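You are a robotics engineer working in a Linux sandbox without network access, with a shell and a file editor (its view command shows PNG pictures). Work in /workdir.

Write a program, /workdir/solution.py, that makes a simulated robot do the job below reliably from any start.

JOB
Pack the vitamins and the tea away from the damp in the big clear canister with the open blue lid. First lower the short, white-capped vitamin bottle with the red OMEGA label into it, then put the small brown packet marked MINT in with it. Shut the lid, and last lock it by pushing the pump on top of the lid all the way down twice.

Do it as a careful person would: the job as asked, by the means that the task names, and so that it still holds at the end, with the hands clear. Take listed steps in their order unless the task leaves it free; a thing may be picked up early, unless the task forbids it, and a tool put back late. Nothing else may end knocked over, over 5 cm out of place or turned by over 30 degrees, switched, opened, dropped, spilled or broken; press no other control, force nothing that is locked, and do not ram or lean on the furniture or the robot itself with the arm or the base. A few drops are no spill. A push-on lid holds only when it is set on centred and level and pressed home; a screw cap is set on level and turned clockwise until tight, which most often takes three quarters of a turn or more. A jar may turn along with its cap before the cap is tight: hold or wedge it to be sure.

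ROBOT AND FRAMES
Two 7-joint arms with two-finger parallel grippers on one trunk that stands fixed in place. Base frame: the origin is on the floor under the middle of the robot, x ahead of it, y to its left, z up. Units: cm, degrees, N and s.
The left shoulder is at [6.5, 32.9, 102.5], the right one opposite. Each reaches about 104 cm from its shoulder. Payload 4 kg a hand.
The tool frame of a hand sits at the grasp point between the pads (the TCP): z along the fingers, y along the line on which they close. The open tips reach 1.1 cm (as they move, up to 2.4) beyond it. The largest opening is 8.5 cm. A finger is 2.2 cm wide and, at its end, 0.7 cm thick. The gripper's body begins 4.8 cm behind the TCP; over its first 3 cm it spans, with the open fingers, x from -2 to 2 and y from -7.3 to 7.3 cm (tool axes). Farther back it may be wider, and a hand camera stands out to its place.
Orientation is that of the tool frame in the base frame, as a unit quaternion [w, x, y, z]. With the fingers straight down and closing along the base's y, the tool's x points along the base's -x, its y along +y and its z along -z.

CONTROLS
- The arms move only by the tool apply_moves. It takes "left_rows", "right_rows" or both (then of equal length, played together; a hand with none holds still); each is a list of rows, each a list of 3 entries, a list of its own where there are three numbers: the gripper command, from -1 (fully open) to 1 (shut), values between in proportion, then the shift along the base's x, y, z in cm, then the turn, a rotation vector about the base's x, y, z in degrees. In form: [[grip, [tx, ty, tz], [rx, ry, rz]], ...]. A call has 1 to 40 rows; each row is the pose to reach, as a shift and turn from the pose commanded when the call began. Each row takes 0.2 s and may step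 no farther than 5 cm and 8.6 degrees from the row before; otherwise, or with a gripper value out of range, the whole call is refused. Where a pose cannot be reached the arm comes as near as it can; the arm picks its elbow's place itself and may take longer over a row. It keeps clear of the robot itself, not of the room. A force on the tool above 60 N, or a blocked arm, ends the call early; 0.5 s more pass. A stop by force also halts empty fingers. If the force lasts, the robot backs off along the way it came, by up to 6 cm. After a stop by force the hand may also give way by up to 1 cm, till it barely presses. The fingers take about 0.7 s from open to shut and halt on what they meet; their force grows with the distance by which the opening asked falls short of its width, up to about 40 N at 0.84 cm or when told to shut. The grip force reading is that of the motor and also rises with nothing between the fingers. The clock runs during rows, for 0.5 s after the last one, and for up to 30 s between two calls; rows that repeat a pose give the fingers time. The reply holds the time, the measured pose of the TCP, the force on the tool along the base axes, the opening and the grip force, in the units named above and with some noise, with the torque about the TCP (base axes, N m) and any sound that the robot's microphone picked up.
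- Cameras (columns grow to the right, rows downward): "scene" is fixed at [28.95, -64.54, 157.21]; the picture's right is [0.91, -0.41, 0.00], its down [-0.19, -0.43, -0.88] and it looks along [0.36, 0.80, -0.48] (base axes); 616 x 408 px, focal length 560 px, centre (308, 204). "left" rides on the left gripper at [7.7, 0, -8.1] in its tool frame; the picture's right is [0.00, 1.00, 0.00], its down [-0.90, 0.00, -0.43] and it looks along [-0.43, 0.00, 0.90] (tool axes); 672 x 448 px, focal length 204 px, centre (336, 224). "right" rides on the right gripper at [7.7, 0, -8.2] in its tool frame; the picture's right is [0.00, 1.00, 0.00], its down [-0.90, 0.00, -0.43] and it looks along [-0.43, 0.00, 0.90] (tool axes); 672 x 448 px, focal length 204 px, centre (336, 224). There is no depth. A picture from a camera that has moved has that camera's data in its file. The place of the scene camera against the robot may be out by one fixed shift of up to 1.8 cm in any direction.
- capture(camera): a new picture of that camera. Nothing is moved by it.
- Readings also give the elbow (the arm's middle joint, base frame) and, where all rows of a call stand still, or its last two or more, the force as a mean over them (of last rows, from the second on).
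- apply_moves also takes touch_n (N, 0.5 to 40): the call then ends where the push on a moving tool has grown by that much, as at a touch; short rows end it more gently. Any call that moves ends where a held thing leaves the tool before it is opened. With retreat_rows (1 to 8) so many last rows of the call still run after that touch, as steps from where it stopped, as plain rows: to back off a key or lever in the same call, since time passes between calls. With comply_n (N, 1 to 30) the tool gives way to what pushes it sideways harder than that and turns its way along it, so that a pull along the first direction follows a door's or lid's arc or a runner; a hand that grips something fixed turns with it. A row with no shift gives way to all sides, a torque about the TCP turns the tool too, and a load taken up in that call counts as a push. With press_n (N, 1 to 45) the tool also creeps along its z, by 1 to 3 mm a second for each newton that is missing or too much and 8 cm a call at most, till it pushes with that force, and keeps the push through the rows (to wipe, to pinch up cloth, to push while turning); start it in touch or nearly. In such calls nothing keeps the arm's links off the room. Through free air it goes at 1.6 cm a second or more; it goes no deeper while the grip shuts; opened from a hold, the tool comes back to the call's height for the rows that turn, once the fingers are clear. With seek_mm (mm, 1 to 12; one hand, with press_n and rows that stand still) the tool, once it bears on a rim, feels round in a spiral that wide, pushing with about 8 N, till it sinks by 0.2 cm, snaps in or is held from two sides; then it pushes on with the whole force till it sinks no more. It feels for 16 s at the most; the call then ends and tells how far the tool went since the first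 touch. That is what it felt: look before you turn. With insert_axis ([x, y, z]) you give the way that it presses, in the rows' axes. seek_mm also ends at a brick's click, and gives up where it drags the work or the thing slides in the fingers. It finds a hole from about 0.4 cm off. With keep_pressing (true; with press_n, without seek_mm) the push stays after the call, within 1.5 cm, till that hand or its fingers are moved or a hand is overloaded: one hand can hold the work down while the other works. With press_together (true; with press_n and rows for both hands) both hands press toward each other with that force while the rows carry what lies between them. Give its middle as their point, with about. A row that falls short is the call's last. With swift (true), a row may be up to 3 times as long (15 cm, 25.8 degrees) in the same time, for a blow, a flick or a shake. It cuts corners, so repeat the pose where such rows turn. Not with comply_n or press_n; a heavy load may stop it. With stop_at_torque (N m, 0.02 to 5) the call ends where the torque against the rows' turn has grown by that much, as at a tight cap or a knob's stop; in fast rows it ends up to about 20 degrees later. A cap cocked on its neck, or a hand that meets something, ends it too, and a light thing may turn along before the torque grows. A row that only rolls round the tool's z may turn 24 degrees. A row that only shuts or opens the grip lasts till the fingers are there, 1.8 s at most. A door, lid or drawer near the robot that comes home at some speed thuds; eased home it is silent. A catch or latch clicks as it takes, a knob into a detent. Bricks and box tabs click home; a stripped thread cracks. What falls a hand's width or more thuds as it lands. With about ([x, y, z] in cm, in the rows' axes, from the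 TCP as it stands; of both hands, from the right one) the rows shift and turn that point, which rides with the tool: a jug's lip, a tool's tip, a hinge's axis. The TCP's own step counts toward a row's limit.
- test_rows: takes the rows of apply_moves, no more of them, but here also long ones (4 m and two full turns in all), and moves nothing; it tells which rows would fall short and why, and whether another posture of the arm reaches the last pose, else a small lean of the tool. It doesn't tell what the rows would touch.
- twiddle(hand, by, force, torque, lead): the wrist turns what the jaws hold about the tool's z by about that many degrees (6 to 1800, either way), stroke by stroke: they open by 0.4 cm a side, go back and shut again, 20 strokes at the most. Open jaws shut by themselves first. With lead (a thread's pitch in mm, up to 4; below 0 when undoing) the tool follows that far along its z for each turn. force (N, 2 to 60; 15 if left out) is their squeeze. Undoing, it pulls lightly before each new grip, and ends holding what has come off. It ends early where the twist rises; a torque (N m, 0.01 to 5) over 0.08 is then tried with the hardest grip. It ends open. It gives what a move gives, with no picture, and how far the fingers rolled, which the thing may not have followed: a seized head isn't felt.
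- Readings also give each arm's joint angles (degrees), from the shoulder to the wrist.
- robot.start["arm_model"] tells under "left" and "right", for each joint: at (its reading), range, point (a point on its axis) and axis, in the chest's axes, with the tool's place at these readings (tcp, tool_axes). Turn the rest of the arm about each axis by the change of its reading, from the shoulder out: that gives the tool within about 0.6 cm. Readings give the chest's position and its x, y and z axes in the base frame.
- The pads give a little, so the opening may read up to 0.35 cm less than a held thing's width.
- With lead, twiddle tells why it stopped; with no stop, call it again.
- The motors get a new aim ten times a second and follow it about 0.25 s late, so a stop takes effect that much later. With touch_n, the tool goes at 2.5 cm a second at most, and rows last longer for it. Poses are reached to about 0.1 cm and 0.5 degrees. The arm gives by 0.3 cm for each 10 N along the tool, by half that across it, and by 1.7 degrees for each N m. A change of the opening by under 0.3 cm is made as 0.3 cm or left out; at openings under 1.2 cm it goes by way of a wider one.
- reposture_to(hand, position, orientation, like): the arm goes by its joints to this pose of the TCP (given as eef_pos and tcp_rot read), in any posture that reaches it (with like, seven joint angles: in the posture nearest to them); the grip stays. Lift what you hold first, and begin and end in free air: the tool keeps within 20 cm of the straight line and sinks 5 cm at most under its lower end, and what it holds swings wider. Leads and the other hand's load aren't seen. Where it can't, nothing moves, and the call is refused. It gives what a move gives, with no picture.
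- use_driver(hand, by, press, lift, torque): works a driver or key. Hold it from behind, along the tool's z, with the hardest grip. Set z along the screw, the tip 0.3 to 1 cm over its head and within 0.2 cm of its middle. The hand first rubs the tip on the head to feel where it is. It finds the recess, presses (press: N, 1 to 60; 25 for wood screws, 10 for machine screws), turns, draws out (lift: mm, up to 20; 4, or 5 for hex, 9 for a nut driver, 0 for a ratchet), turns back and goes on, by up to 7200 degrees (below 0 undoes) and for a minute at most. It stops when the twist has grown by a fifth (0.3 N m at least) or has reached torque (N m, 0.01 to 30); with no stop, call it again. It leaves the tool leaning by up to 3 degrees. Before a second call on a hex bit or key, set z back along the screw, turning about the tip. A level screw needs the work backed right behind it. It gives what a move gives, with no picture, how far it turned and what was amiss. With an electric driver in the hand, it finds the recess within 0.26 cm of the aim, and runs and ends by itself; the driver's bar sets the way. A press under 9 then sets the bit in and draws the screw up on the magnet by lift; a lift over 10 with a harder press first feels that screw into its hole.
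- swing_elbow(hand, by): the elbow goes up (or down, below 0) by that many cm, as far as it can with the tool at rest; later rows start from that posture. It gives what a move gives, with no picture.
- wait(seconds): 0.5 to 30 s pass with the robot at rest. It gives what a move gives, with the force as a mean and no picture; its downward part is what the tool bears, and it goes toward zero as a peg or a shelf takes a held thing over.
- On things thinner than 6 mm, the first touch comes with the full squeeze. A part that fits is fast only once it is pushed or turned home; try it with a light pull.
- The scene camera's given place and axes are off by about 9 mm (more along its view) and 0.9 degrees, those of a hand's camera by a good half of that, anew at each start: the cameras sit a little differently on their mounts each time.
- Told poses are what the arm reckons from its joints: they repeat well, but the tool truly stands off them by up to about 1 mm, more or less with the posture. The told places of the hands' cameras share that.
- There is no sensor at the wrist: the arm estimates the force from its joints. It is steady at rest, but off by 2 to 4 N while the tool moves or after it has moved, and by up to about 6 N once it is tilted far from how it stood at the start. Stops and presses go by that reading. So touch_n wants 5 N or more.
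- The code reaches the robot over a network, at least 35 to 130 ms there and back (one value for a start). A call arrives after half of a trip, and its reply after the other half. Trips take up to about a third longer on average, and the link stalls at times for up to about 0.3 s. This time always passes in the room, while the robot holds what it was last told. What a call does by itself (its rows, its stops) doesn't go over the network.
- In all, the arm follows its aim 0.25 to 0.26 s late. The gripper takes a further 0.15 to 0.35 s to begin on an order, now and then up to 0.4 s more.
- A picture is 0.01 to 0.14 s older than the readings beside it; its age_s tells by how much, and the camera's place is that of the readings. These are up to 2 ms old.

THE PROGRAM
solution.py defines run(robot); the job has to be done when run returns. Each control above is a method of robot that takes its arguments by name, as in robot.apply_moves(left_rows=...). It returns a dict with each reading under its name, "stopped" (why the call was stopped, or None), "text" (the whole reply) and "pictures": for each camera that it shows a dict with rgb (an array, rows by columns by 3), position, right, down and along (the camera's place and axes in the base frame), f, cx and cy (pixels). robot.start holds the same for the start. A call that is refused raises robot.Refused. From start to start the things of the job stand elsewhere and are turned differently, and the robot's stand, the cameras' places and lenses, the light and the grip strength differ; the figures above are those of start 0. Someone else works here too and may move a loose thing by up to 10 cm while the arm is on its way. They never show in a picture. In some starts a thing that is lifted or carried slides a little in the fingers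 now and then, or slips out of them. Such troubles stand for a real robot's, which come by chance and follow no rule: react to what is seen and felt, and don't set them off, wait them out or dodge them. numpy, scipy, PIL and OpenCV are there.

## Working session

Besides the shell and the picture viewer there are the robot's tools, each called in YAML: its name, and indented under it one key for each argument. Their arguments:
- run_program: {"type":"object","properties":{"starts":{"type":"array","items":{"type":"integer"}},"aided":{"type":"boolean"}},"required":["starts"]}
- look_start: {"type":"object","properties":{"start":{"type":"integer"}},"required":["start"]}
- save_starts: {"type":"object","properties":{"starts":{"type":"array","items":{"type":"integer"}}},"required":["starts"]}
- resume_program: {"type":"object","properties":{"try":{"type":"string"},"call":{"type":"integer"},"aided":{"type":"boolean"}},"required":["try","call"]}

Start 0 reads:
t: 0.0
left_eef_pos: [37.3, 33.5, 112.92]
left_tcp_rot: [-0.001, 0.002, 1.0, -0.002]
left_ft_force: [0.0, 0.0, 0.0]
left_ft_torque: [0.0, 0.0, 0.0]
left_width: 8.52
left_finger_force: 0.1
left_joint angles: [106.0, -29.7, 68.9, 92.8, 27.6, 97.8, 144.3]
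left_elbow: [12.5, 52.3, 139.3]
right_eef_pos: [37.34, -33.54, 112.91]
right_tcp_rot: [0.0, -0.001, 1.0, 0.0]
right_ft_force: [0.0, 0.0, 0.0]
right_ft_torque: [0.0, 0.0, 0.0]
right_width: 8.52
right_finger_force: 0.0
right_joint angles: [-107.8, -17.9, -80.1, 89.9, -17.7, 93.2, -152.7]
right_elbow: [9.1, -19.79, 142.31]
chest position: [0.01, 0.01, 102.48]
chest axes: [[1.0, 0.0, 0.0], [0.0, 1.0, 0.0], [0.0, 0.0, 1.0]]
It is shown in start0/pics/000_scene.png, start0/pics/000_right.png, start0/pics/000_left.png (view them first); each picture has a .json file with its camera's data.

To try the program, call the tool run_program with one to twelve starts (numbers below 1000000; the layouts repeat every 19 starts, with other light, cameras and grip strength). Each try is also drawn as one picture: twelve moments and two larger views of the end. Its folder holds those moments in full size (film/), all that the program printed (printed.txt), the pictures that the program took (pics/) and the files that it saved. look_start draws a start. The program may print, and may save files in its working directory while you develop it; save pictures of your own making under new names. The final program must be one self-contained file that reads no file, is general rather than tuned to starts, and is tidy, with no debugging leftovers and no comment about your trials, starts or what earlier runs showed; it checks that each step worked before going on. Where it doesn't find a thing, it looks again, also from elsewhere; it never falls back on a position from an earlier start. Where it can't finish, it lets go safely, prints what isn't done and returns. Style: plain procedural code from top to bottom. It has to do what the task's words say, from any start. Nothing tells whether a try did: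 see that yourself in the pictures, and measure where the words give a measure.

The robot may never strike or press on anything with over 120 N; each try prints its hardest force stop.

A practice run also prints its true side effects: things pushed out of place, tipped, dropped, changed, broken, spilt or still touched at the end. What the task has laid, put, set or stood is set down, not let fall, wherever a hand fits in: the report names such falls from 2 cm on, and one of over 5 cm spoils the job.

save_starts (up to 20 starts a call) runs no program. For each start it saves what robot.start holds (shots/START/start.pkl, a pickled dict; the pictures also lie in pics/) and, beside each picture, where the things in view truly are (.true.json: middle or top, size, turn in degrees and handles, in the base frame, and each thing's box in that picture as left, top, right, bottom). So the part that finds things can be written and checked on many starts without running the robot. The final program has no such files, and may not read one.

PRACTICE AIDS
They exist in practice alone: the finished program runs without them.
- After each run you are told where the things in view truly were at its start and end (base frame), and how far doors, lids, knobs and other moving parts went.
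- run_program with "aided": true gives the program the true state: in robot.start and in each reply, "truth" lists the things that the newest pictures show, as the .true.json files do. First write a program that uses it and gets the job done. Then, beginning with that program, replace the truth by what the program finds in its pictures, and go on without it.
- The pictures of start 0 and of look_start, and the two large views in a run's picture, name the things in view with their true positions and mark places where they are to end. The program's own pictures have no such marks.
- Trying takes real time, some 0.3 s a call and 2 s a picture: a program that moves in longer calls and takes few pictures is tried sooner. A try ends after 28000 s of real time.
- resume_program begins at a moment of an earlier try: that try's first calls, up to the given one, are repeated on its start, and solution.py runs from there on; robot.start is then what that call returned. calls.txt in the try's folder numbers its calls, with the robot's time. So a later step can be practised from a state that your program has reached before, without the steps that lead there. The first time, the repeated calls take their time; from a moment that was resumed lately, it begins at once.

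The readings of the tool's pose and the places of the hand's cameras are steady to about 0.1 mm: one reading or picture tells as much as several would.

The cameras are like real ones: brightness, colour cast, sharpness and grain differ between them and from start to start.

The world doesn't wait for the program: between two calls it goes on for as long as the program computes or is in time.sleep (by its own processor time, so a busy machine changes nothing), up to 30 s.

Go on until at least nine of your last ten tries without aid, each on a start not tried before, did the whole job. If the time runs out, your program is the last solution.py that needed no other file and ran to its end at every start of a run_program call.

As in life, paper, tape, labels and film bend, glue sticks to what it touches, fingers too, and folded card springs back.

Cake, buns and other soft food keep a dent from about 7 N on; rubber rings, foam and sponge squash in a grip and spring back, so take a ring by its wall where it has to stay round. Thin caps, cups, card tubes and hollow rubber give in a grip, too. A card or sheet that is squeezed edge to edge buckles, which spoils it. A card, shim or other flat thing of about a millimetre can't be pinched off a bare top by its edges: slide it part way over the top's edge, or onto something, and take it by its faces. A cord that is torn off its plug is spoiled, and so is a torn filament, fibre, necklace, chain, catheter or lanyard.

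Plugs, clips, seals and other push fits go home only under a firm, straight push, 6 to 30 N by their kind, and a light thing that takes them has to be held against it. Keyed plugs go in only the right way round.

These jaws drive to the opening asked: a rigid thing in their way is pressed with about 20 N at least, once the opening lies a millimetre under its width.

```bash
cd /workdir; ls -laR . | head -50; cat start0/pics/*.json; nproc; free -g; python3 -c "import numpy, scipy, cv2, PIL, sys; print(sys.version, numpy.__version__, scipy.__version__, cv2.__version__, PIL.__version__)"; pip list 2>/dev/null
```

```text
.:
total 16
drwxr-xr-x  4 agent agent 4096 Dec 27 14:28 .
drwxr-xr-x 22 root  root  4096 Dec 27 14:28 ..
drwxr-xr-x  2 agent agent 4096 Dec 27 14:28 pics
drwxr-xr-x  3 agent agent 4096 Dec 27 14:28 start0

./pics:
total 8
drwxr-xr-x 2 agent agent 4096 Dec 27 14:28 .
drwxr-xr-x 4 agent agent 4096 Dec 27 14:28 ..

./start0:
total 12
drwxr-xr-x 3 agent agent 4096 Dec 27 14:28 .
drwxr-xr-x 4 agent agent 4096 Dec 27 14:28 ..
drwxr-xr-x 2 agent agent 4096 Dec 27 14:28 pics

./start0/pics:
total 1276
drwxr-xr-x 2 agent agent   4096 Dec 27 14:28 .
drwxr-xr-x 3 agent agent   4096 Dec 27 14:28 ..
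-rw-r--r-- 1 agent agent    194 Jan  1  1970 000_left.json
-rw-r--r-- 1 agent agent 380963 Jan  1  1970 000_left.png
-rw-r--r-- 1 agent agent    194 Jan  1  1970 000_right.json
-rw-r--r-- 1 agent agent 464790 Jan  1  1970 000_right.png
-rw-r--r-- 1 agent agent    196 Jan  1  1970 000_scene.json
-rw-r--r-- 1 agent agent 431406 Jan  1  1970 000_scene.png
{"position": [29.64, 33.56, 121.11], "right": [0.002, 1.0, -0.0038], "down": [0.9031, -0.0001, 0.4294], "along": [0.4294, -0.0043, -0.9031], "f": 203.7, "cx": 336.0, "cy": 224.0, "age_s": 0.028}{"position": [29.55, -33.57, 120.96], "right": [-0.0019, 1.0, -0.0002], "down": [0.9026, 0.0017, 0.4304], "along": [0.4304, 0.0006, -0.9026], "f": 203.7, "cx": 336.0, "cy": 224.0, "age_s": 0.03}{"position": [28.95, -64.54, 157.21], "right": [0.9126, -0.4089, 0.0], "down": [-0.1947, -0.4346, -0.8793], "along": [0.3595, 0.8025, -0.4762], "f": 560.5, "cx": 308.0, "cy": 204.0, "age_s": 0.08}2
               total        used        free      shared  buff/cache   available
Mem:               3           0           3           0           0           3
Swap:              0           0           0
3.13.15 (main, Aug  5 2026, 12:25:43) [GCC 15.3.0] 2.3.5 1.16.1 4.12.0 12.3.0
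```

View /workdir/start0/pics/000_scene.png

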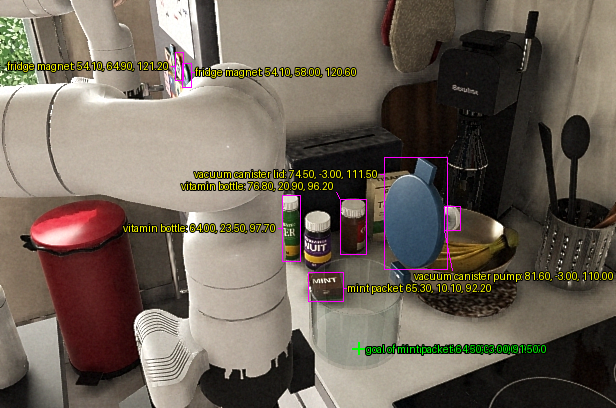

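View /workdir/start0/pics/000_right.png

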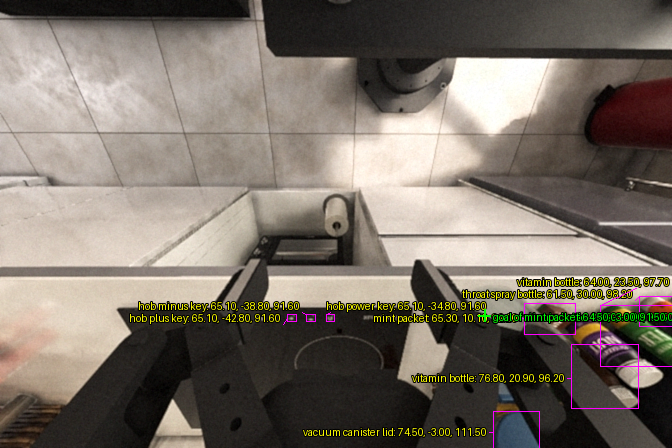

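View /workdir/start0/pics/000_left.png

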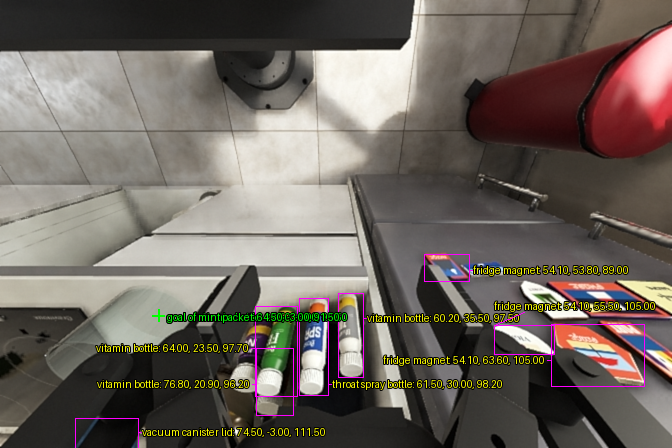

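save_starts:
  starts: [0,1,2,3,4,5,6,7,8,9,10,11,12,13,14,15,16,17,18]

```text
shots/0: start.pkl, pics/000_scene.true.json, pics/000_right.true.json, pics/000_left.true.json
shots/1: start.pkl, pics/000_scene.true.json, pics/000_right.true.json, pics/000_left.true.json
shots/2: start.pkl, pics/000_scene.true.json, pics/000_right.true.json, pics/000_left.true.json
shots/3: start.pkl, pics/000_scene.true.json, pics/000_right.true.json, pics/000_left.true.json
shots/4: start.pkl, pics/000_scene.true.json, pics/000_right.true.json, pics/000_left.true.json
shots/5: start.pkl, pics/000_scene.true.json, pics/000_right.true.json, pics/000_left.true.json
shots/6: start.pkl, pics/000_scene.true.json, pics/000_right.true.json, pics/000_left.true.json
shots/7: start.pkl, pics/000_scene.true.json, pics/000_right.true.json, pics/000_left.true.json
shots/8: start.pkl, pics/000_scene.true.json, pics/000_right.true.json, pics/000_left.true.json
shots/9: start.pkl, pics/000_scene.true.json, pics/000_right.true.json, pics/000_left.true.json
shots/10: start.pkl, pics/000_scene.true.json, pics/000_right.true.json, pics/000_left.true.json
shots/11: start.pkl, pics/000_scene.true.json, pics/000_right.true.json, pics/000_left.true.json
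shots/12: start.pkl, pics/000_scene.true.json, pics/000_right.true.json, pics/000_left.true.json
shots/13: start.pkl, pics/000_scene.true.json, pics/000_right.true.json, pics/000_left.true.json
shots/14: start.pkl, pics/000_scene.true.json, pics/000_right.true.json, pics/000_left.true.json
shots/15: start.pkl, pics/000_scene.true.json, pics/000_right.true.json, pics/000_left.true.json
shots/16: start.pkl, pics/000_scene.true.json, pics/000_right.true.json, pics/000_left.true.json
shots/17: start.pkl, pics/000_scene.true.json, pics/000_right.true.json, pics/000_left.true.json
shots/18: start.pkl, pics/000_scene.true.json, pics/000_right.true.json, pics/000_left.true.json
```

```bash
cd /workdir; ls -R shots/0; cat shots/0/pics/000_scene.true.json; echo; python3 -c "
import pickle
d=pickle.load(open('shots/0/start.pkl','rb'))
for k,v in d.items():
    if k=='pictures':
        for c,p in v.items(): print(c,{a:(b.shape if hasattr(b,'shape') else b) for a,b in p.items()})
    else: print(k,repr(v))
"
```

```text
shots/0:
pics
start.pkl

shots/0/pics:
000_left.json
000_left.png
000_left.true.json
000_right.json
000_right.png
000_right.true.json
000_scene.json
000_scene.png
000_scene.true.json
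{"time_s": 0.0, "things": [{"name": "vitamin bottle", "centre": [76.8, 20.9, 96.2], "size": [5.2, 5.2, 10.5], "yaw": 94.0, "tilt": 0, "foot_top_z": [91.0, 101.5], "box": [340, 199, 366, 254]}, {"name": "vacuum canister", "top": [64.5, -3.0, 91.5], "size": [10.0, 10.0], "yaw": -90.0}, {"name": "mint packet", "centre": [65.3, 10.1, 92.2], "size": [6.0, 5.0, 2.5], "yaw": -19.0, "tilt": 0, "foot_top_z": [91.0, 93.5], "box": [308, 272, 343, 301]}, {"name": "vacuum canister lid", "centre": [74.5, -3.0, 111.5], "handles": [[75.8, -3.0, 120.4]], "moves": "turns", "axis": [0.0, 1.0, 0.0], "pivot": [72.9, -3.0, 103.0], "now": 100.0, "shut_open": [0.0, 100.0], "box": [384, 157, 447, 269]}, {"name": "vacuum canister pump", "centre": [81.6, -3.0, 110.0], "moves": "slides", "axis": [-0.98, 0.0, 0.17], "now": -0.0, "shut_open": [0.0, 2.5], "box": [444, 206, 460, 230]}, {"name": "vitamin bottle", "centre": [60.2, 35.5, 97.5], "size": [3.4, 3.4, 13.0], "yaw": -40.0, "tilt": 0, "foot_top_z": [91.0, 104.0]}, {"name": "throat spray bottle", "centre": [61.5, 30.0, 98.2], "size": [3.4, 3.4, 14.5], "yaw": -40.0, "tilt": 0, "foot_top_z": [91.0, 105.5]}, {"name": "fridge magnet", "centre": [54.1, 55.5, 105.0], "size": [6.5, 6.5, 0.7], "yaw": -90.0, "tilt": 90, "foot_top_z": [101.3, 108.7]}, {"name": "fridge magnet", "centre": [54.1, 58.0, 120.6], "size": [5.8, 5.8, 0.7], "yaw": -90.0, "tilt": 90, "foot_top_z": [117.3, 123.8], "box": [182, 63, 191, 87]}, {"name": "vitamin bottle", "centre": [64.0, 23.5, 97.7], "size": [3.8, 3.8, 13.5], "yaw": -40.0, "tilt": 0, "foot_top_z": [91.0, 104.5], "box": [282, 195, 300, 261]}, {"name": "hob power key", "centre": [65.1, -34.8, 91.6], "handles": [[65.1, -34.8, 91.8]], "moves": "slides", "axis": [0.0, 0.0, -1.0], "now": -0.0, "shut_open": [0.0, 0.2]}, {"name":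 "fridge magnet", "centre": [54.1, 63.6, 105.0], "size": [7.5, 6.5, 0.7], "yaw": -90.0, "tilt": 90, "foot_top_z": [101.3, 108.7]}, {"name": "hob minus key", "centre": [65.1, -38.8, 91.6], "handles": [[65.1, -38.8, 91.8]], "moves": "slides", "axis": [0.0, 0.0, -1.0], "now": -0.0, "shut_open": [0.0, 0.2]}, {"name": "fridge magnet", "centre": [54.1, 53.8, 89.0], "size": [4.5, 7.5, 0.7], "yaw": -90.0, "tilt": 90, "foot_top_z": [85.1, 92.9]}, {"name": "hob plus key", "centre": [65.1, -42.8, 91.6], "handles": [[65.1, -42.8, 91.8]], "moves": "slides", "axis": [0.0, 0.0, -1.0], "now": -0.0, "shut_open": [0.0, 0.2]}, {"name": "fridge magnet", "centre": [54.1, 64.9, 121.2], "size": [6.4, 5.5, 0.7], "yaw": -90.0, "tilt": 90, "foot_top_z": [118.2, 124.1], "box": [175, 52, 183, 80]}]}
stopped None
text 't: 0.0\nleft_eef_pos: [37.3, 33.5, 112.92]\nleft_tcp_rot: [-0.001, 0.002, 1.0, -0.002]\nleft_ft_force: [0.0, 0.0, 0.0]\nleft_ft_torque: [0.0, 0.0, 0.0]\nleft_width: 8.52\nleft_finger_force: 0.1\nleft_joint angles: [106.0, -29.7, 68.9, 92.8, 27.6, 97.8, 144.3]\nleft_elbow: [12.5, 52.3, 139.3]\nright_eef_pos: [37.34, -33.54, 112.91]\nright_tcp_rot: [0.0, -0.001, 1.0, 0.0]\nright_ft_force: [0.0, 0.0, 0.0]\nright_ft_torque: [0.0, 0.0, 0.0]\nright_width: 8.52\nright_finger_force: 0.0\nright_joint angles: [-107.8, -17.9, -80.1, 89.9, -17.7, 93.2, -152.7]\nright_elbow: [9.1, -19.79, 142.31]\nchest position: [0.01, 0.01, 102.48]\nchest axes: [[1.0, 0.0, 0.0], [0.0, 1.0, 0.0], [0.0, 0.0, 1.0]]'
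t 0.0
left_eef_pos [37.3, 33.5, 112.92]
left_tcp_rot [-0.001, 0.002, 1.0, -0.002]
left_ft_force [0.0, 0.0, 0.0]
left_ft_torque [0.0, 0.0, 0.0]
left_width 8.52
left_finger_force 0.1
left_joint angles [106.0, -29.7, 68.9, 92.8, 27.6, 97.8, 144.3]
left_elbow [12.5, 52.3, 139.3]
right_eef_pos [37.34, -33.54, 112.91]
right_tcp_rot [0.0, -0.001, 1.0, 0.0]
right_ft_force [0.0, 0.0, 0.0]
right_ft_torque [0.0, 0.0, 0.0]
right_width 8.52
right_finger_force 0.0
right_joint angles [-107.8, -17.9, -80.1, 89.9, -17.7, 93.2, -152.7]
right_elbow [9.1, -19.79, 142.31]
chest position [0.01, 0.01, 102.48]
chest axes [[1.0, 0.0, 0.0], [0.0, 1.0, 0.0], [0.0, 0.0, 1.0]]
scene {'position': (3,), 'right': (3,), 'down': (3,), 'along': (3,), 'f': 560.5, 'cx': 308.0, 'cy': 204.0, 'age_s': 0.08, 'rgb': (408, 616, 3)}
right {'position': (3,), 'right': (3,), 'down': (3,), 'along': (3,), 'f': 203.7, 'cx': 336.0, 'cy': 224.0, 'age_s': 0.03, 'rgb': (448, 672, 3)}
left {'position': (3,), 'right': (3,), 'down': (3,), 'along': (3,), 'f': 203.7, 'cx': 336.0, 'cy': 224.0, 'age_s': 0.028, 'rgb': (448, 672, 3)}
arm_model {'left': {'at': [105.99, -29.73, 68.87, 92.82, 27.65, 97.78, 144.27], 'range': [[-175.0, 175.0], [-126.0, 126.0], [-175.0, 175.0], [2.0, 145.0], [-175.0, 175.0], [-117.0, 117.0], [-175.0, 175.0]], 'point': [[6.0, 33.0, -12.84], [6.52, 32.85, 0.0], [10.0, 42.7, 18.27], [12.51, 52.3, 36.83], [28.88, 39.76, 39.96], [37.37, 33.6, 41.4], [37.34, 33.54, 24.65]], 'axis': [[0.0, 0.0, -1.0], [0.9613, -0.2754, 0.0], [0.1366, 0.4767, 0.8684], [0.5697, 0.6794, -0.4625], [0.8027, -0.5807, 0.1358], [0.5865, 0.81, -0.0031], [-0.0015, -0.0028, -1.0]], 'slides': [False, False, False, False, False, False, False], 'tcp': [37.32, 33.5, 10.45], 'tool_axes': [[-1.0, 0.003, 0.0015], [0.003, 1.0, -0.0028], [-0.0015,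 -0.0028, -1.0]]}, 'right': {'at': [-107.79, -17.92, -80.07, 89.89, -17.7, 93.18, -152.73], 'range': [[-175.0, 175.0], [-126.0, 126.0], [-175.0, 175.0], [2.0, 145.0], [-175.0, 175.0], [-117.0, 117.0], [-175.0, 175.0]], 'point': [[6.0, -33.0, -12.84], [5.49, -32.84, 0.0], [6.86, -26.48, 20.02], [9.12, -19.78, 39.84], [27.92, -28.76, 40.79], [37.33, -33.58, 41.37], [37.34, -33.56, 24.63]], 'axis': [[0.0, 0.0, 1.0], [0.9522, -0.3056, 0.0], [-0.094, -0.293, -0.9515], [0.4506, 0.8397, -0.3031], [-0.8879, 0.4567, -0.0549], [0.4573, 0.8893, 0.0006], [0.0002, -0.0008, 1.0]], 'slides': [False, False, False, False, False, False, False], 'tcp': [37.33, -33.54, 10.42], 'tool_axes': [[-1.0, -0.001, 0.0002], [-0.001, 1.0, 0.0008], [-0.0002, 0.0008, -1.0]]}}
```

```bash
cd /workdir; cat > summ.py <<'E'
import json,pickle,glob,sys
import numpy as np
for s in range(19):
    d=pickle.load(open(f'shots/{s}/start.pkl','rb'))
    things={}
    for c in ['scene','left','right']:
        for t in json.load(open(f'shots/{s}/pics/000_{c}.true.json'))['things']:
            key=(t['name'],tuple(t.get('centre',t.get('top'))))
            things[key]=t
    p=d['pictures']['scene']
    print('==',s,'L',d['left_eef_pos'],'R',d['right_eef_pos'],'chest',d['chest position'],'cam',p['position'],p['along'],p['f'],p['rgb'].shape, d['pictures']['left']['f'])
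    for k,t in sorted(things.items()):
        if 'magnet' in k[0] or 'hob' in k[0]: continue
        print('   ',k[0],k[1],{a:b for a,b in t.items() if a in('size','yaw','tilt','pivot','axis','now','handles')})
E
python3 summ.py
```

```text
== 0 L [37.3, 33.5, 112.92] R [37.34, -33.54, 112.91] chest [0.01, 0.01, 102.48] cam [ 28.95 -64.54 157.21] [ 0.3595  0.8025 -0.4762] 560.5 (408, 616, 3) 203.7
    mint packet (65.3, 10.1, 92.2) {'size': [6.0, 5.0, 2.5], 'yaw': -19.0, 'tilt': 0}
    throat spray bottle (61.5, 30.0, 98.2) {'size': [3.4, 3.4, 14.5], 'yaw': -40.0, 'tilt': 0}
    vacuum canister (64.5, -3.0, 91.5) {'size': [10.0, 10.0], 'yaw': -90.0}
    vacuum canister lid (74.5, -3.0, 111.5) {'handles': [[75.8, -3.0, 120.4]], 'axis': [0.0, 1.0, 0.0], 'pivot': [72.9, -3.0, 103.0], 'now': 100.0}
    vacuum canister pump (81.6, -3.0, 110.0) {'axis': [-0.98, 0.0, 0.17], 'now': -0.0}
    vitamin bottle (60.2, 35.5, 97.5) {'size': [3.4, 3.4, 13.0], 'yaw': -40.0, 'tilt': 0}
    vitamin bottle (64.0, 23.5, 97.7) {'size': [3.8, 3.8, 13.5], 'yaw': -40.0, 'tilt': 0}
    vitamin bottle (76.8, 20.9, 96.2) {'size': [5.2, 5.2, 10.5], 'yaw': 94.0, 'tilt': 0}
== 1 L [37.36, 33.54, 112.94] R [37.3, -33.51, 112.88] chest [0.0, 0.01, 102.49] cam [ 43.56 -62.32 167.82] [ 0.1765  0.6899 -0.7021] 477.1 (408, 616, 3) 203.7
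    mint packet (63.4, 5.0, 92.2) {'size': [6.0, 5.0, 2.5], 'yaw': -106.0, 'tilt': 0}
    throat spray bottle (61.5, 25.0, 98.2) {'size': [3.4, 3.4, 14.5], 'yaw': -40.0, 'tilt': 0}
    vacuum canister (64.5, -8.0, 91.5) {'size': [10.0, 10.0], 'yaw': -90.0}
    vacuum canister lid (74.5, -8.0, 111.5) {'handles': [[75.8, -8.0, 120.4]], 'axis': [0.0, 1.0, 0.0], 'pivot': [72.9, -8.0, 103.0], 'now': 100.0}
    vacuum canister pump (81.6, -8.0, 110.0) {'axis': [-0.98, 0.0, 0.17], 'now': -0.0}
    vitamin bottle (60.2, 30.5, 97.5) {'size': [3.4, 3.4, 13.0], 'yaw': -40.0, 'tilt': 0}
    vitamin bottle (64.0, 18.5, 97.7) {'size': [3.8, 3.8, 13.5], 'yaw': -40.0, 'tilt': 0}
    vitamin bottle (78.8, 12.2, 96.2) {'size': [5.2, 5.2, 10.5], 'yaw': -40.0, 'tilt': 0}
== 2 L [37.37, 33.55, 112.96] R [37.37, -33.45, 112.96] chest [0.01, 0.0, 102.48] cam [ 37.72 -60.2  166.01] [ 0.1972  0.7689 -0.6082] 560.5 (408, 616, 3) 203.7
    mint packet (59.4, 10.2, 92.2) {'size': [6.0, 5.0, 2.5], 'yaw': -9.0, 'tilt': 0}
    throat spray bottle (56.5, 30.0, 98.2) {'size': [3.4, 3.4, 14.5], 'yaw': -40.0, 'tilt': 0}
    vacuum canister (59.5, -3.0, 91.5) {'size': [10.0, 10.0], 'yaw': -90.0}
    vacuum canister lid (69.5, -3.0, 111.5) {'handles': [[70.8, -3.0, 120.4]], 'axis': [0.0, 1.0, 0.0], 'pivot': [67.9, -3.0, 103.0], 'now': 100.0}
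    vacuum canister pump (76.6, -3.0, 110.0) {'axis': [-0.98, 0.0, 0.17], 'now': -0.0}
    vitamin bottle (55.2, 35.5, 97.5) {'size': [3.4, 3.4, 13.0], 'yaw': -40.0, 'tilt': 0}
    vitamin bottle (59.0, 23.5, 97.7) {'size': [3.8, 3.8, 13.5], 'yaw': -40.0, 'tilt': 0}
    vitamin bottle (73.8, 17.2, 96.2) {'size': [5.2, 5.2, 10.5], 'yaw': -40.0, 'tilt': 0}
== 3 L [37.35, 33.57, 112.93] R [37.37, -33.52, 112.92] chest [0.01, -0.02, 102.47] cam [  3.29 -54.15 203.75] [ 0.4267  0.5259 -0.7357] 560.5 (408, 616, 3) 203.7
    mint packet (61.1, 10.0, 92.2) {'size': [6.0, 5.0, 2.5], 'yaw': -103.0, 'tilt': 0}
    throat spray bottle (56.5, 30.0, 98.2) {'size': [3.4, 3.4, 14.5], 'yaw': -40.0, 'tilt': 0}
    vacuum canister (59.5, -3.0, 91.5) {'size': [10.0, 10.0], 'yaw': -90.0}
    vacuum canister lid (69.5, -3.0, 111.5) {'handles': [[70.8, -3.0, 120.4]], 'axis': [0.0, 1.0, 0.0], 'pivot': [67.9, -3.0, 103.0], 'now': 100.0}
    vacuum canister pump (76.6, -3.0, 110.0) {'axis': [-0.98, 0.0, 0.17], 'now': -0.0}
    vitamin bottle (55.2, 35.5, 97.5) {'size': [3.4, 3.4, 13.0], 'yaw': -40.0, 'tilt': 0}
    vitamin bottle (59.0, 23.5, 97.7) {'size': [3.8, 3.8, 13.5], 'yaw': -40.0, 'tilt': 0}
    vitamin bottle (62.8, 18.5, 96.5) {'size': [5.2, 5.2, 11.0], 'yaw': -40.0, 'tilt': 0}
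    vitamin bottle (73.8, 17.2, 96.2) {'size': [5.2, 5.2, 10.5], 'yaw': -40.0, 'tilt': 0}
== 4 L [37.37, 33.53, 112.93] R [37.32, -33.54, 112.9] chest [0.0, -0.01, 102.48] cam [ 70.57 -55.18 165.6 ] [-0.2889  0.6769 -0.677 ] 547.5 (408, 616, 3) 203.7
    mint packet (48.3, 7.2, 92.2) {'size': [6.0, 5.0, 2.5], 'yaw': 29.0, 'tilt': 0}
    throat spray bottle (51.5, 25.0, 98.2) {'size': [3.4, 3.4, 14.5], 'yaw': -40.0, 'tilt': 0}
    vacuum canister (54.5, -8.0, 91.5) {'size': [10.0, 10.0], 'yaw': -90.0}
    vacuum canister lid (64.5, -8.0, 111.5) {'handles': [[65.8, -8.0, 120.4]], 'axis': [0.0, 1.0, 0.0], 'pivot': [62.9, -8.0, 103.0], 'now': 100.0}
    vacuum canister pump (71.6, -8.0, 110.0) {'axis': [-0.98, 0.0, 0.17], 'now': -0.0}
    vitamin bottle (50.2, 30.5, 97.5) {'size': [3.4, 3.4, 13.0], 'yaw': -40.0, 'tilt': 0}
    vitamin bottle (54.0, 18.5, 97.7) {'size': [3.8, 3.8, 13.5], 'yaw': -40.0, 'tilt': 0}
    vitamin bottle (68.8, 12.2, 96.2) {'size': [5.2, 5.2, 10.5], 'yaw': -40.0, 'tilt': 0}
== 5 L [37.36, 33.58, 112.9] R [37.29, -33.52, 112.94] chest [0.01, -0.0, 102.47] cam [ 35.61 -47.44 178.82] [ 0.2717  0.6069 -0.7469] 560.5 (408, 616, 3) 203.7
    mint packet (58.4, 14.2, 92.2) {'size': [6.0, 5.0, 2.5], 'yaw': 173.0, 'tilt': 0}
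    throat spray bottle (61.5, 30.0, 98.2) {'size': [3.4, 3.4, 14.5], 'yaw': -40.0, 'tilt': 0}
    vacuum canister (64.5, -3.0, 91.5) {'size': [10.0, 10.0], 'yaw': -90.0}
    vacuum canister lid (74.5, -3.0, 111.5) {'handles': [[75.8, -3.0, 120.4]], 'axis': [0.0, 1.0, 0.0], 'pivot': [72.9, -3.0, 103.0], 'now': 100.0}
    vacuum canister pump (81.6, -3.0, 110.0) {'axis': [-0.98, 0.0, 0.17], 'now': -0.0}
    vitamin bottle (60.2, 35.5, 97.5) {'size': [3.4, 3.4, 13.0], 'yaw': -40.0, 'tilt': 0}
    vitamin bottle (64.0, 23.5, 97.7) {'size': [3.8, 3.8, 13.5], 'yaw': -40.0, 'tilt': 0}
    vitamin bottle (78.8, 17.2, 96.2) {'size': [5.2, 5.2, 10.5], 'yaw': -40.0, 'tilt': 0}
== 6 L [37.32, 33.5, 112.93] R [37.3, -33.54, 112.89] chest [-0.0, 0.01, 102.48] cam [ 35.99 -59.81 165.65] [ 0.2296  0.7415 -0.6305] 560.5 (408, 616, 3) 203.7
    mint packet (56.0, 6.0, 92.2) {'size': [6.0, 5.0, 2.5], 'yaw': -90.0, 'tilt': 0}
    throat spray bottle (56.5, 25.0, 98.2) {'size': [3.4, 3.4, 14.5], 'yaw': -40.0, 'tilt': 0}
    vacuum canister (59.5, -8.0, 91.5) {'size': [10.0, 10.0], 'yaw': -90.0}
    vacuum canister lid (69.5, -8.0, 111.5) {'handles': [[70.8, -8.0, 120.4]], 'axis': [0.0, 1.0, 0.0], 'pivot': [67.9, -8.0, 103.0], 'now': 100.0}
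    vacuum canister pump (76.6, -8.0, 110.0) {'axis': [-0.98, 0.0, 0.17], 'now': -0.0}
    vitamin bottle (55.2, 30.5, 97.5) {'size': [3.4, 3.4, 13.0], 'yaw': -40.0, 'tilt': 0}
    vitamin bottle (59.0, 18.5, 97.7) {'size': [3.8, 3.8, 13.5], 'yaw': -40.0, 'tilt': 0}
    vitamin bottle (71.5, 17.0, 96.2) {'size': [5.2, 5.2, 10.5], 'yaw': -29.0, 'tilt': 0}
== 7 L [37.36, 33.54, 112.94] R [37.35, -33.57, 112.93] chest [-0.01, -0.01, 102.5] cam [ 34.27 -53.77 171.83] [ 0.2524  0.6613 -0.7064] 560.5 (408, 616, 3) 203.7
    mint packet (58.2, 4.6, 92.2) {'size': [6.0, 5.0, 2.5], 'yaw': -38.0, 'tilt': 0}
    throat spray bottle (56.5, 25.0, 98.2) {'size': [3.4, 3.4, 14.5], 'yaw': -40.0, 'tilt': 0}
    vacuum canister (59.5, -8.0, 91.5) {'size': [10.0, 10.0], 'yaw': -90.0}
    vacuum canister lid (69.5, -8.0, 111.5) {'handles': [[70.8, -8.0, 120.4]], 'axis': [0.0, 1.0, 0.0], 'pivot': [67.9, -8.0, 103.0], 'now': 100.0}
    vacuum canister pump (76.6, -8.0, 110.0) {'axis': [-0.98, 0.0, 0.17], 'now': -0.0}
    vitamin bottle (55.2, 30.5, 97.5) {'size': [3.4, 3.4, 13.0], 'yaw': -40.0, 'tilt': 0}
    vitamin bottle (59.0, 18.5, 97.7) {'size': [3.8, 3.8, 13.5], 'yaw': -40.0, 'tilt': 0}
    vitamin bottle (73.8, 12.2, 96.2) {'size': [5.2, 5.2, 10.5], 'yaw': -40.0, 'tilt': 0}
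== 8 L [37.4, 33.52, 112.93] R [37.37, -33.66, 112.96] chest [0.02, 0.01, 102.48] cam [ 26.55 -89.93 182.08] [ 0.2451  0.7712 -0.5874] 560.5 (408, 616, 3) 203.7
    mint packet (60.2, 5.1, 92.2) {'size': [6.0, 5.0, 2.5], 'yaw': 157.0, 'tilt': 0}
    throat spray bottle (56.5, 25.0, 98.2) {'size': [3.4, 3.4, 14.5], 'yaw': -40.0, 'tilt': 0}
    vacuum canister (59.5, -8.0, 91.5) {'size': [10.0, 10.0], 'yaw': -90.0}
    vacuum canister lid (69.5, -8.0, 111.5) {'handles': [[70.8, -8.0, 120.4]], 'axis': [0.0, 1.0, 0.0], 'pivot': [67.9, -8.0, 103.0], 'now': 100.0}
    vacuum canister pump (76.6, -8.0, 110.0) {'axis': [-0.98, 0.0, 0.17], 'now': -0.0}
    vitamin bottle (55.2, 30.5, 97.5) {'size': [3.4, 3.4, 13.0], 'yaw': -40.0, 'tilt': 0}
    vitamin bottle (59.0, 18.5, 97.7) {'size': [3.8, 3.8, 13.5], 'yaw': -40.0, 'tilt': 0}
    vitamin bottle (73.8, 12.2, 96.2) {'size': [5.2, 5.2, 10.5], 'yaw': -40.0, 'tilt': 0}
== 9 L [37.41, 33.51, 112.93] R [37.36, -33.52, 112.96] chest [0.01, -0.0, 102.47] cam [ 44.84 -46.37 179.91] [ 0.1108  0.5925 -0.7979] 560.5 (408, 616, 3) 203.7
    mint packet (52.9, 12.3, 92.2) {'size': [6.0, 5.0, 2.5], 'yaw': 89.0, 'tilt': 0}
    throat spray bottle (56.5, 30.0, 98.2) {'size': [3.4, 3.4, 14.5], 'yaw': -40.0, 'tilt': 0}
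    vacuum canister (59.5, -3.0, 91.5) {'size': [10.0, 10.0], 'yaw': -90.0}
    vacuum canister lid (69.5, -3.0, 111.5) {'handles': [[70.8, -3.0, 120.4]], 'axis': [0.0, 1.0, 0.0], 'pivot': [67.9, -3.0, 103.0], 'now': 100.0}
    vacuum canister pump (76.6, -3.0, 110.0) {'axis': [-0.98, 0.0, 0.17], 'now': -0.0}
    vitamin bottle (55.2, 35.5, 97.5) {'size': [3.4, 3.4, 13.0], 'yaw': -40.0, 'tilt': 0}
    vitamin bottle (59.0, 23.5, 97.7) {'size': [3.8, 3.8, 13.5], 'yaw': -40.0, 'tilt': 0}
    vitamin bottle (62.8, 18.5, 96.5) {'size': [5.2, 5.2, 11.0], 'yaw': -40.0, 'tilt': 0}
    vitamin bottle (73.8, 17.2, 96.2) {'size': [5.2, 5.2, 10.5], 'yaw': -40.0, 'tilt': 0}
== 10 L [37.36, 33.52, 112.89] R [37.34, -33.55, 112.92] chest [0.0, 0.0, 102.48] cam [ 53.25 -59.04 169.37] [ 0.0134  0.6841 -0.7293] 560.5 (408, 616, 3) 203.7
    mint packet (55.0, 2.4, 92.2) {'size': [6.0, 5.0, 2.5], 'yaw': 95.0, 'tilt': 0}
    throat spray bottle (56.5, 20.0, 98.2) {'size': [3.4, 3.4, 14.5], 'yaw': -40.0, 'tilt': 0}
    vacuum canister (59.5, -13.0, 91.5) {'size': [10.0, 10.0], 'yaw': -90.0}
    vacuum canister lid (69.5, -13.0, 111.5) {'handles': [[70.8, -13.0, 120.4]], 'axis': [0.0, 1.0, 0.0], 'pivot': [67.9, -13.0, 103.0], 'now': 100.0}
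    vacuum canister pump (76.6, -13.0, 110.0) {'axis': [-0.98, 0.0, 0.17], 'now': -0.0}
    vitamin bottle (55.2, 25.5, 97.5) {'size': [3.4, 3.4, 13.0], 'yaw': -40.0, 'tilt': 0}
    vitamin bottle (71.6, 9.9, 96.2) {'size': [5.2, 5.2, 10.5], 'yaw': 91.0, 'tilt': 0}
== 11 L [37.43, 33.54, 112.96] R [37.33, -33.55, 112.92] chest [0.01, -0.01, 102.48] cam [ 31.3  -93.72 177.68] [ 0.2033  0.8082 -0.5527] 560.5 (408, 616, 3) 203.7
    mint packet (53.4, 11.3, 92.2) {'size': [6.0, 5.0, 2.5], 'yaw': -165.0, 'tilt': 0}
    throat spray bottle (56.5, 25.0, 98.2) {'size': [3.4, 3.4, 14.5], 'yaw': -40.0, 'tilt': 0}
    vacuum canister (59.5, -8.0, 91.5) {'size': [10.0, 10.0], 'yaw': -90.0}
    vacuum canister lid (69.5, -8.0, 111.5) {'handles': [[70.8, -8.0, 120.4]], 'axis': [0.0, 1.0, 0.0], 'pivot': [67.9, -8.0, 103.0], 'now': 100.0}
    vacuum canister pump (76.6, -8.0, 110.0) {'axis': [-0.98, 0.0, 0.17], 'now': -0.0}
    vitamin bottle (55.2, 30.5, 97.5) {'size': [3.4, 3.4, 13.0], 'yaw': -40.0, 'tilt': 0}
    vitamin bottle (59.0, 18.5, 97.7) {'size': [3.8, 3.8, 13.5], 'yaw': -40.0, 'tilt': 0}
    vitamin bottle (71.1, 16.2, 96.2) {'size': [5.2, 5.2, 10.5], 'yaw': 179.0, 'tilt': 0}
== 12 L [37.4, 33.59, 112.93] R [37.36, -33.51, 112.95] chest [0.01, 0.01, 102.48] cam [ 54.76 -62.66 161.76] [-0.0716  0.7862 -0.6139] 545.9 (408, 616, 3) 203.7
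    mint packet (51.0, 6.0, 92.2) {'size': [6.0, 5.0, 2.5], 'yaw': -90.0, 'tilt': 0}
    throat spray bottle (51.5, 25.0, 98.2) {'size': [3.4, 3.4, 14.5], 'yaw': -40.0, 'tilt': 0}
    vacuum canister (54.5, -8.0, 91.5) {'size': [10.0, 10.0], 'yaw': -90.0}
    vacuum canister lid (64.5, -8.0, 111.5) {'handles': [[65.8, -8.0, 120.4]], 'axis': [0.0, 1.0, 0.0], 'pivot': [62.9, -8.0, 103.0], 'now': 100.0}
    vacuum canister pump (71.6, -8.0, 110.0) {'axis': [-0.98, 0.0, 0.17], 'now': -0.0}
    vitamin bottle (50.2, 30.5, 97.5) {'size': [3.4, 3.4, 13.0], 'yaw': -40.0, 'tilt': 0}
    vitamin bottle (54.0, 18.5, 97.7) {'size': [3.8, 3.8, 13.5], 'yaw': -40.0, 'tilt': 0}
    vitamin bottle (58.8, 3.6, 96.2) {'size': [5.2, 5.2, 10.5], 'yaw': 4.0, 'tilt': 0}
== 13 L [37.31, 33.53, 112.88] R [37.38, -33.55, 112.94] chest [-0.0, -0.01, 102.48] cam [ 54.66 -63.05 167.28] [ 0.0497  0.7811 -0.6224] 560.5 (408, 616, 3) 203.7
    mint packet (57.7, 10.7, 92.2) {'size': [6.0, 5.0, 2.5], 'yaw': -104.0, 'tilt': 0}
    throat spray bottle (61.5, 30.0, 98.2) {'size': [3.4, 3.4, 14.5], 'yaw': -40.0, 'tilt': 0}
    vacuum canister (64.5, -3.0, 91.5) {'size': [10.0, 10.0], 'yaw': -90.0}
    vacuum canister lid (74.5, -3.0, 111.5) {'handles': [[75.8, -3.0, 120.4]], 'axis': [0.0, 1.0, 0.0], 'pivot': [72.9, -3.0, 103.0], 'now': 100.0}
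    vacuum canister pump (81.6, -3.0, 110.0) {'axis': [-0.98, 0.0, 0.17], 'now': -0.0}
    vitamin bottle (60.2, 35.5, 97.5) {'size': [3.4, 3.4, 13.0], 'yaw': -40.0, 'tilt': 0}
    vitamin bottle (64.0, 23.5, 97.7) {'size': [3.8, 3.8, 13.5], 'yaw': -40.0, 'tilt': 0}
    vitamin bottle (70.5, 10.6, 96.2) {'size': [5.2, 5.2, 10.5], 'yaw': -94.0, 'tilt': 0}
== 14 L [37.41, 33.57, 112.95] R [37.37, -33.54, 112.9] chest [0.01, 0.0, 102.48] cam [ 52.64 -54.98 173.93] [ 0.0161  0.6575 -0.7533] 560.5 (408, 616, 3) 203.7
    mint packet (58.7, 4.5, 92.2) {'size': [6.0, 5.0, 2.5], 'yaw': -74.0, 'tilt': 0}
    throat spray bottle (56.5, 25.0, 98.2) {'size': [3.4, 3.4, 14.5], 'yaw': -40.0, 'tilt': 0}
    vacuum canister (59.5, -8.0, 91.5) {'size': [10.0, 10.0], 'yaw': -90.0}
    vacuum canister lid (69.5, -8.0, 111.5) {'handles': [[70.8, -8.0, 120.4]], 'axis': [0.0, 1.0, 0.0], 'pivot': [67.9, -8.0, 103.0], 'now': 100.0}
    vacuum canister pump (76.6, -8.0, 110.0) {'axis': [-0.98, 0.0, 0.17], 'now': -0.0}
    vitamin bottle (55.2, 30.5, 97.5) {'size': [3.4, 3.4, 13.0], 'yaw': -40.0, 'tilt': 0}
    vitamin bottle (59.0, 18.5, 97.7) {'size': [3.8, 3.8, 13.5], 'yaw': -40.0, 'tilt': 0}
    vitamin bottle (71.8, 15.6, 96.2) {'size': [5.2, 5.2, 10.5], 'yaw': 123.0, 'tilt': 0}
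== 15 L [37.31, 33.56, 112.87] R [37.35, -33.54, 112.93] chest [0.0, 0.01, 102.47] cam [ 88.03 -52.1  157.18] [-0.5554  0.607  -0.5684] 488.9 (408, 616, 3) 203.7
    mint packet (48.5, 6.4, 92.2) {'size': [6.0, 5.0, 2.5], 'yaw': 117.0, 'tilt': 0}
    throat spray bottle (51.5, 25.0, 98.2) {'size': [3.4, 3.4, 14.5], 'yaw': -40.0, 'tilt': 0}
    vacuum canister (54.5, -8.0, 91.5) {'size': [10.0, 10.0], 'yaw': -90.0}
    vacuum canister lid (64.5, -8.0, 111.5) {'handles': [[65.8, -8.0, 120.4]], 'axis': [0.0, 1.0, 0.0], 'pivot': [62.9, -8.0, 103.0], 'now': 100.0}
    vacuum canister pump (71.6, -8.0, 110.0) {'axis': [-0.98, 0.0, 0.17], 'now': -0.0}
    vitamin bottle (50.2, 30.5, 97.5) {'size': [3.4, 3.4, 13.0], 'yaw': -40.0, 'tilt': 0}
    vitamin bottle (54.0, 18.5, 97.7) {'size': [3.8, 3.8, 13.5], 'yaw': -40.0, 'tilt': 0}
    vitamin bottle (68.8, 12.2, 96.2) {'size': [5.2, 5.2, 10.5], 'yaw': -40.0, 'tilt': 0}
== 16 L [37.35, 33.53, 112.93] R [37.37, -33.58, 112.96] chest [0.01, -0.01, 102.46] cam [ 22.24  40.79 176.84] [ 0.3265 -0.5988 -0.7313] 560.5 (408, 616, 3) 203.7
    mint packet (60.0, 4.7, 92.2) {'size': [6.0, 5.0, 2.5], 'yaw': -50.0, 'tilt': 0}
    throat spray bottle (51.5, 25.0, 98.2) {'size': [3.4, 3.4, 14.5], 'yaw': -40.0, 'tilt': 0}
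    vacuum canister (54.5, -8.0, 91.5) {'size': [10.0, 10.0], 'yaw': -90.0}
    vacuum canister lid (64.5, -8.0, 111.5) {'handles': [[65.8, -8.0, 120.4]], 'axis': [0.0, 1.0, 0.0], 'pivot': [62.9, -8.0, 103.0], 'now': 100.0}
    vacuum canister pump (71.6, -8.0, 110.0) {'axis': [-0.98, 0.0, 0.17], 'now': -0.0}
    vitamin bottle (50.2, 30.5, 97.5) {'size': [3.4, 3.4, 13.0], 'yaw': -40.0, 'tilt': 0}
    vitamin bottle (54.0, 18.5, 97.7) {'size': [3.8, 3.8, 13.5], 'yaw': -40.0, 'tilt': 0}
    vitamin bottle (68.8, 12.2, 96.2) {'size': [5.2, 5.2, 10.5], 'yaw': -40.0, 'tilt': 0}
== 17 L [37.35, 33.54, 112.9] R [37.38, -33.56, 112.95] chest [0.01, 0.0, 102.47] cam [ 61.21 -51.59 180.63] [-0.0241  0.5004 -0.8655] 560.5 (408, 616, 3) 203.7
    fridge door (57.6, 61.6, 125.2) {'handles': [[49.5, 85.0, 92.4]], 'axis': [0.0, 0.0, 1.0], 'pivot': [56.5, 34.7, 125.5], 'now': 0.0}
    mint packet (62.8, 0.0, 92.2) {'size': [6.0, 5.0, 2.5], 'yaw': 173.0, 'tilt': 0}
    throat spray bottle (61.5, 20.0, 98.2) {'size': [3.4, 3.4, 14.5], 'yaw': -40.0, 'tilt': 0}
    vacuum canister (64.5, -13.0, 91.5) {'size': [10.0, 10.0], 'yaw': -90.0}
    vacuum canister lid (74.5, -13.0, 111.5) {'handles': [[75.8, -13.0, 120.4]], 'axis': [0.0, 1.0, 0.0], 'pivot': [72.9, -13.0, 103.0], 'now': 100.0}
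    vacuum canister pump (81.6, -13.0, 110.0) {'axis': [-0.98, 0.0, 0.17], 'now': -0.0}
    vitamin bottle (60.2, 25.5, 97.5) {'size': [3.4, 3.4, 13.0], 'yaw': -40.0, 'tilt': 0}
    vitamin bottle (64.0, 13.5, 97.7) {'size': [3.8, 3.8, 13.5], 'yaw': -40.0, 'tilt': 0}
    vitamin bottle (78.8, 7.2, 96.2) {'size': [5.2, 5.2, 10.5], 'yaw': -40.0, 'tilt': 0}
== 18 L [37.34, 33.49, 112.91] R [37.39, -33.52, 112.92] chest [-0.01, 0.0, 102.48] cam [ 35.95  63.26 162.77] [ 0.2379 -0.7902 -0.5648] 503.6 (408, 616, 3) 203.7
    mint packet (59.1, 10.7, 92.2) {'size': [6.0, 5.0, 2.5], 'yaw': -120.0, 'tilt': 0}
    throat spray bottle (61.5, 25.0, 98.2) {'size': [3.4, 3.4, 14.5], 'yaw': -40.0, 'tilt': 0}
    vacuum canister (64.5, -8.0, 91.5) {'size': [10.0, 10.0], 'yaw': -90.0}
    vacuum canister lid (74.5, -8.0, 111.5) {'handles': [[75.8, -8.0, 120.4]], 'axis': [0.0, 1.0, 0.0], 'pivot': [72.9, -8.0, 103.0], 'now': 100.0}
    vacuum canister pump (81.6, -8.0, 110.0) {'axis': [-0.98, 0.0, 0.17], 'now': -0.0}
    vitamin bottle (60.2, 30.5, 97.5) {'size': [3.4, 3.4, 13.0], 'yaw': -40.0, 'tilt': 0}
    vitamin bottle (64.0, 18.5, 97.7) {'size': [3.8, 3.8, 13.5], 'yaw': -40.0, 'tilt': 0}
    vitamin bottle (70.9, 4.8, 96.2) {'size': [5.2, 5.2, 10.5], 'yaw': -19.0, 'tilt': 0}
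```

```bash
cd /workdir; mkdir -p v; python3 -c "
from PIL import Image
import pickle
ims=[pickle.load(open(f'shots/{s}/start.pkl','rb'))['pictures']['scene']['rgb'] for s in range(19)]
for k,rng in enumerate([range(0,9),range(9,19)]):
    W=Image.new('RGB',(616*3,408*(3+k)))
    for i,s in enumerate(rng):
        W.paste(Image.fromarray(ims[s]),((i%3)*616,(i//3)*408))
    W.save(f'v/sc{k}.png')
"
```

```text
(no output)
```

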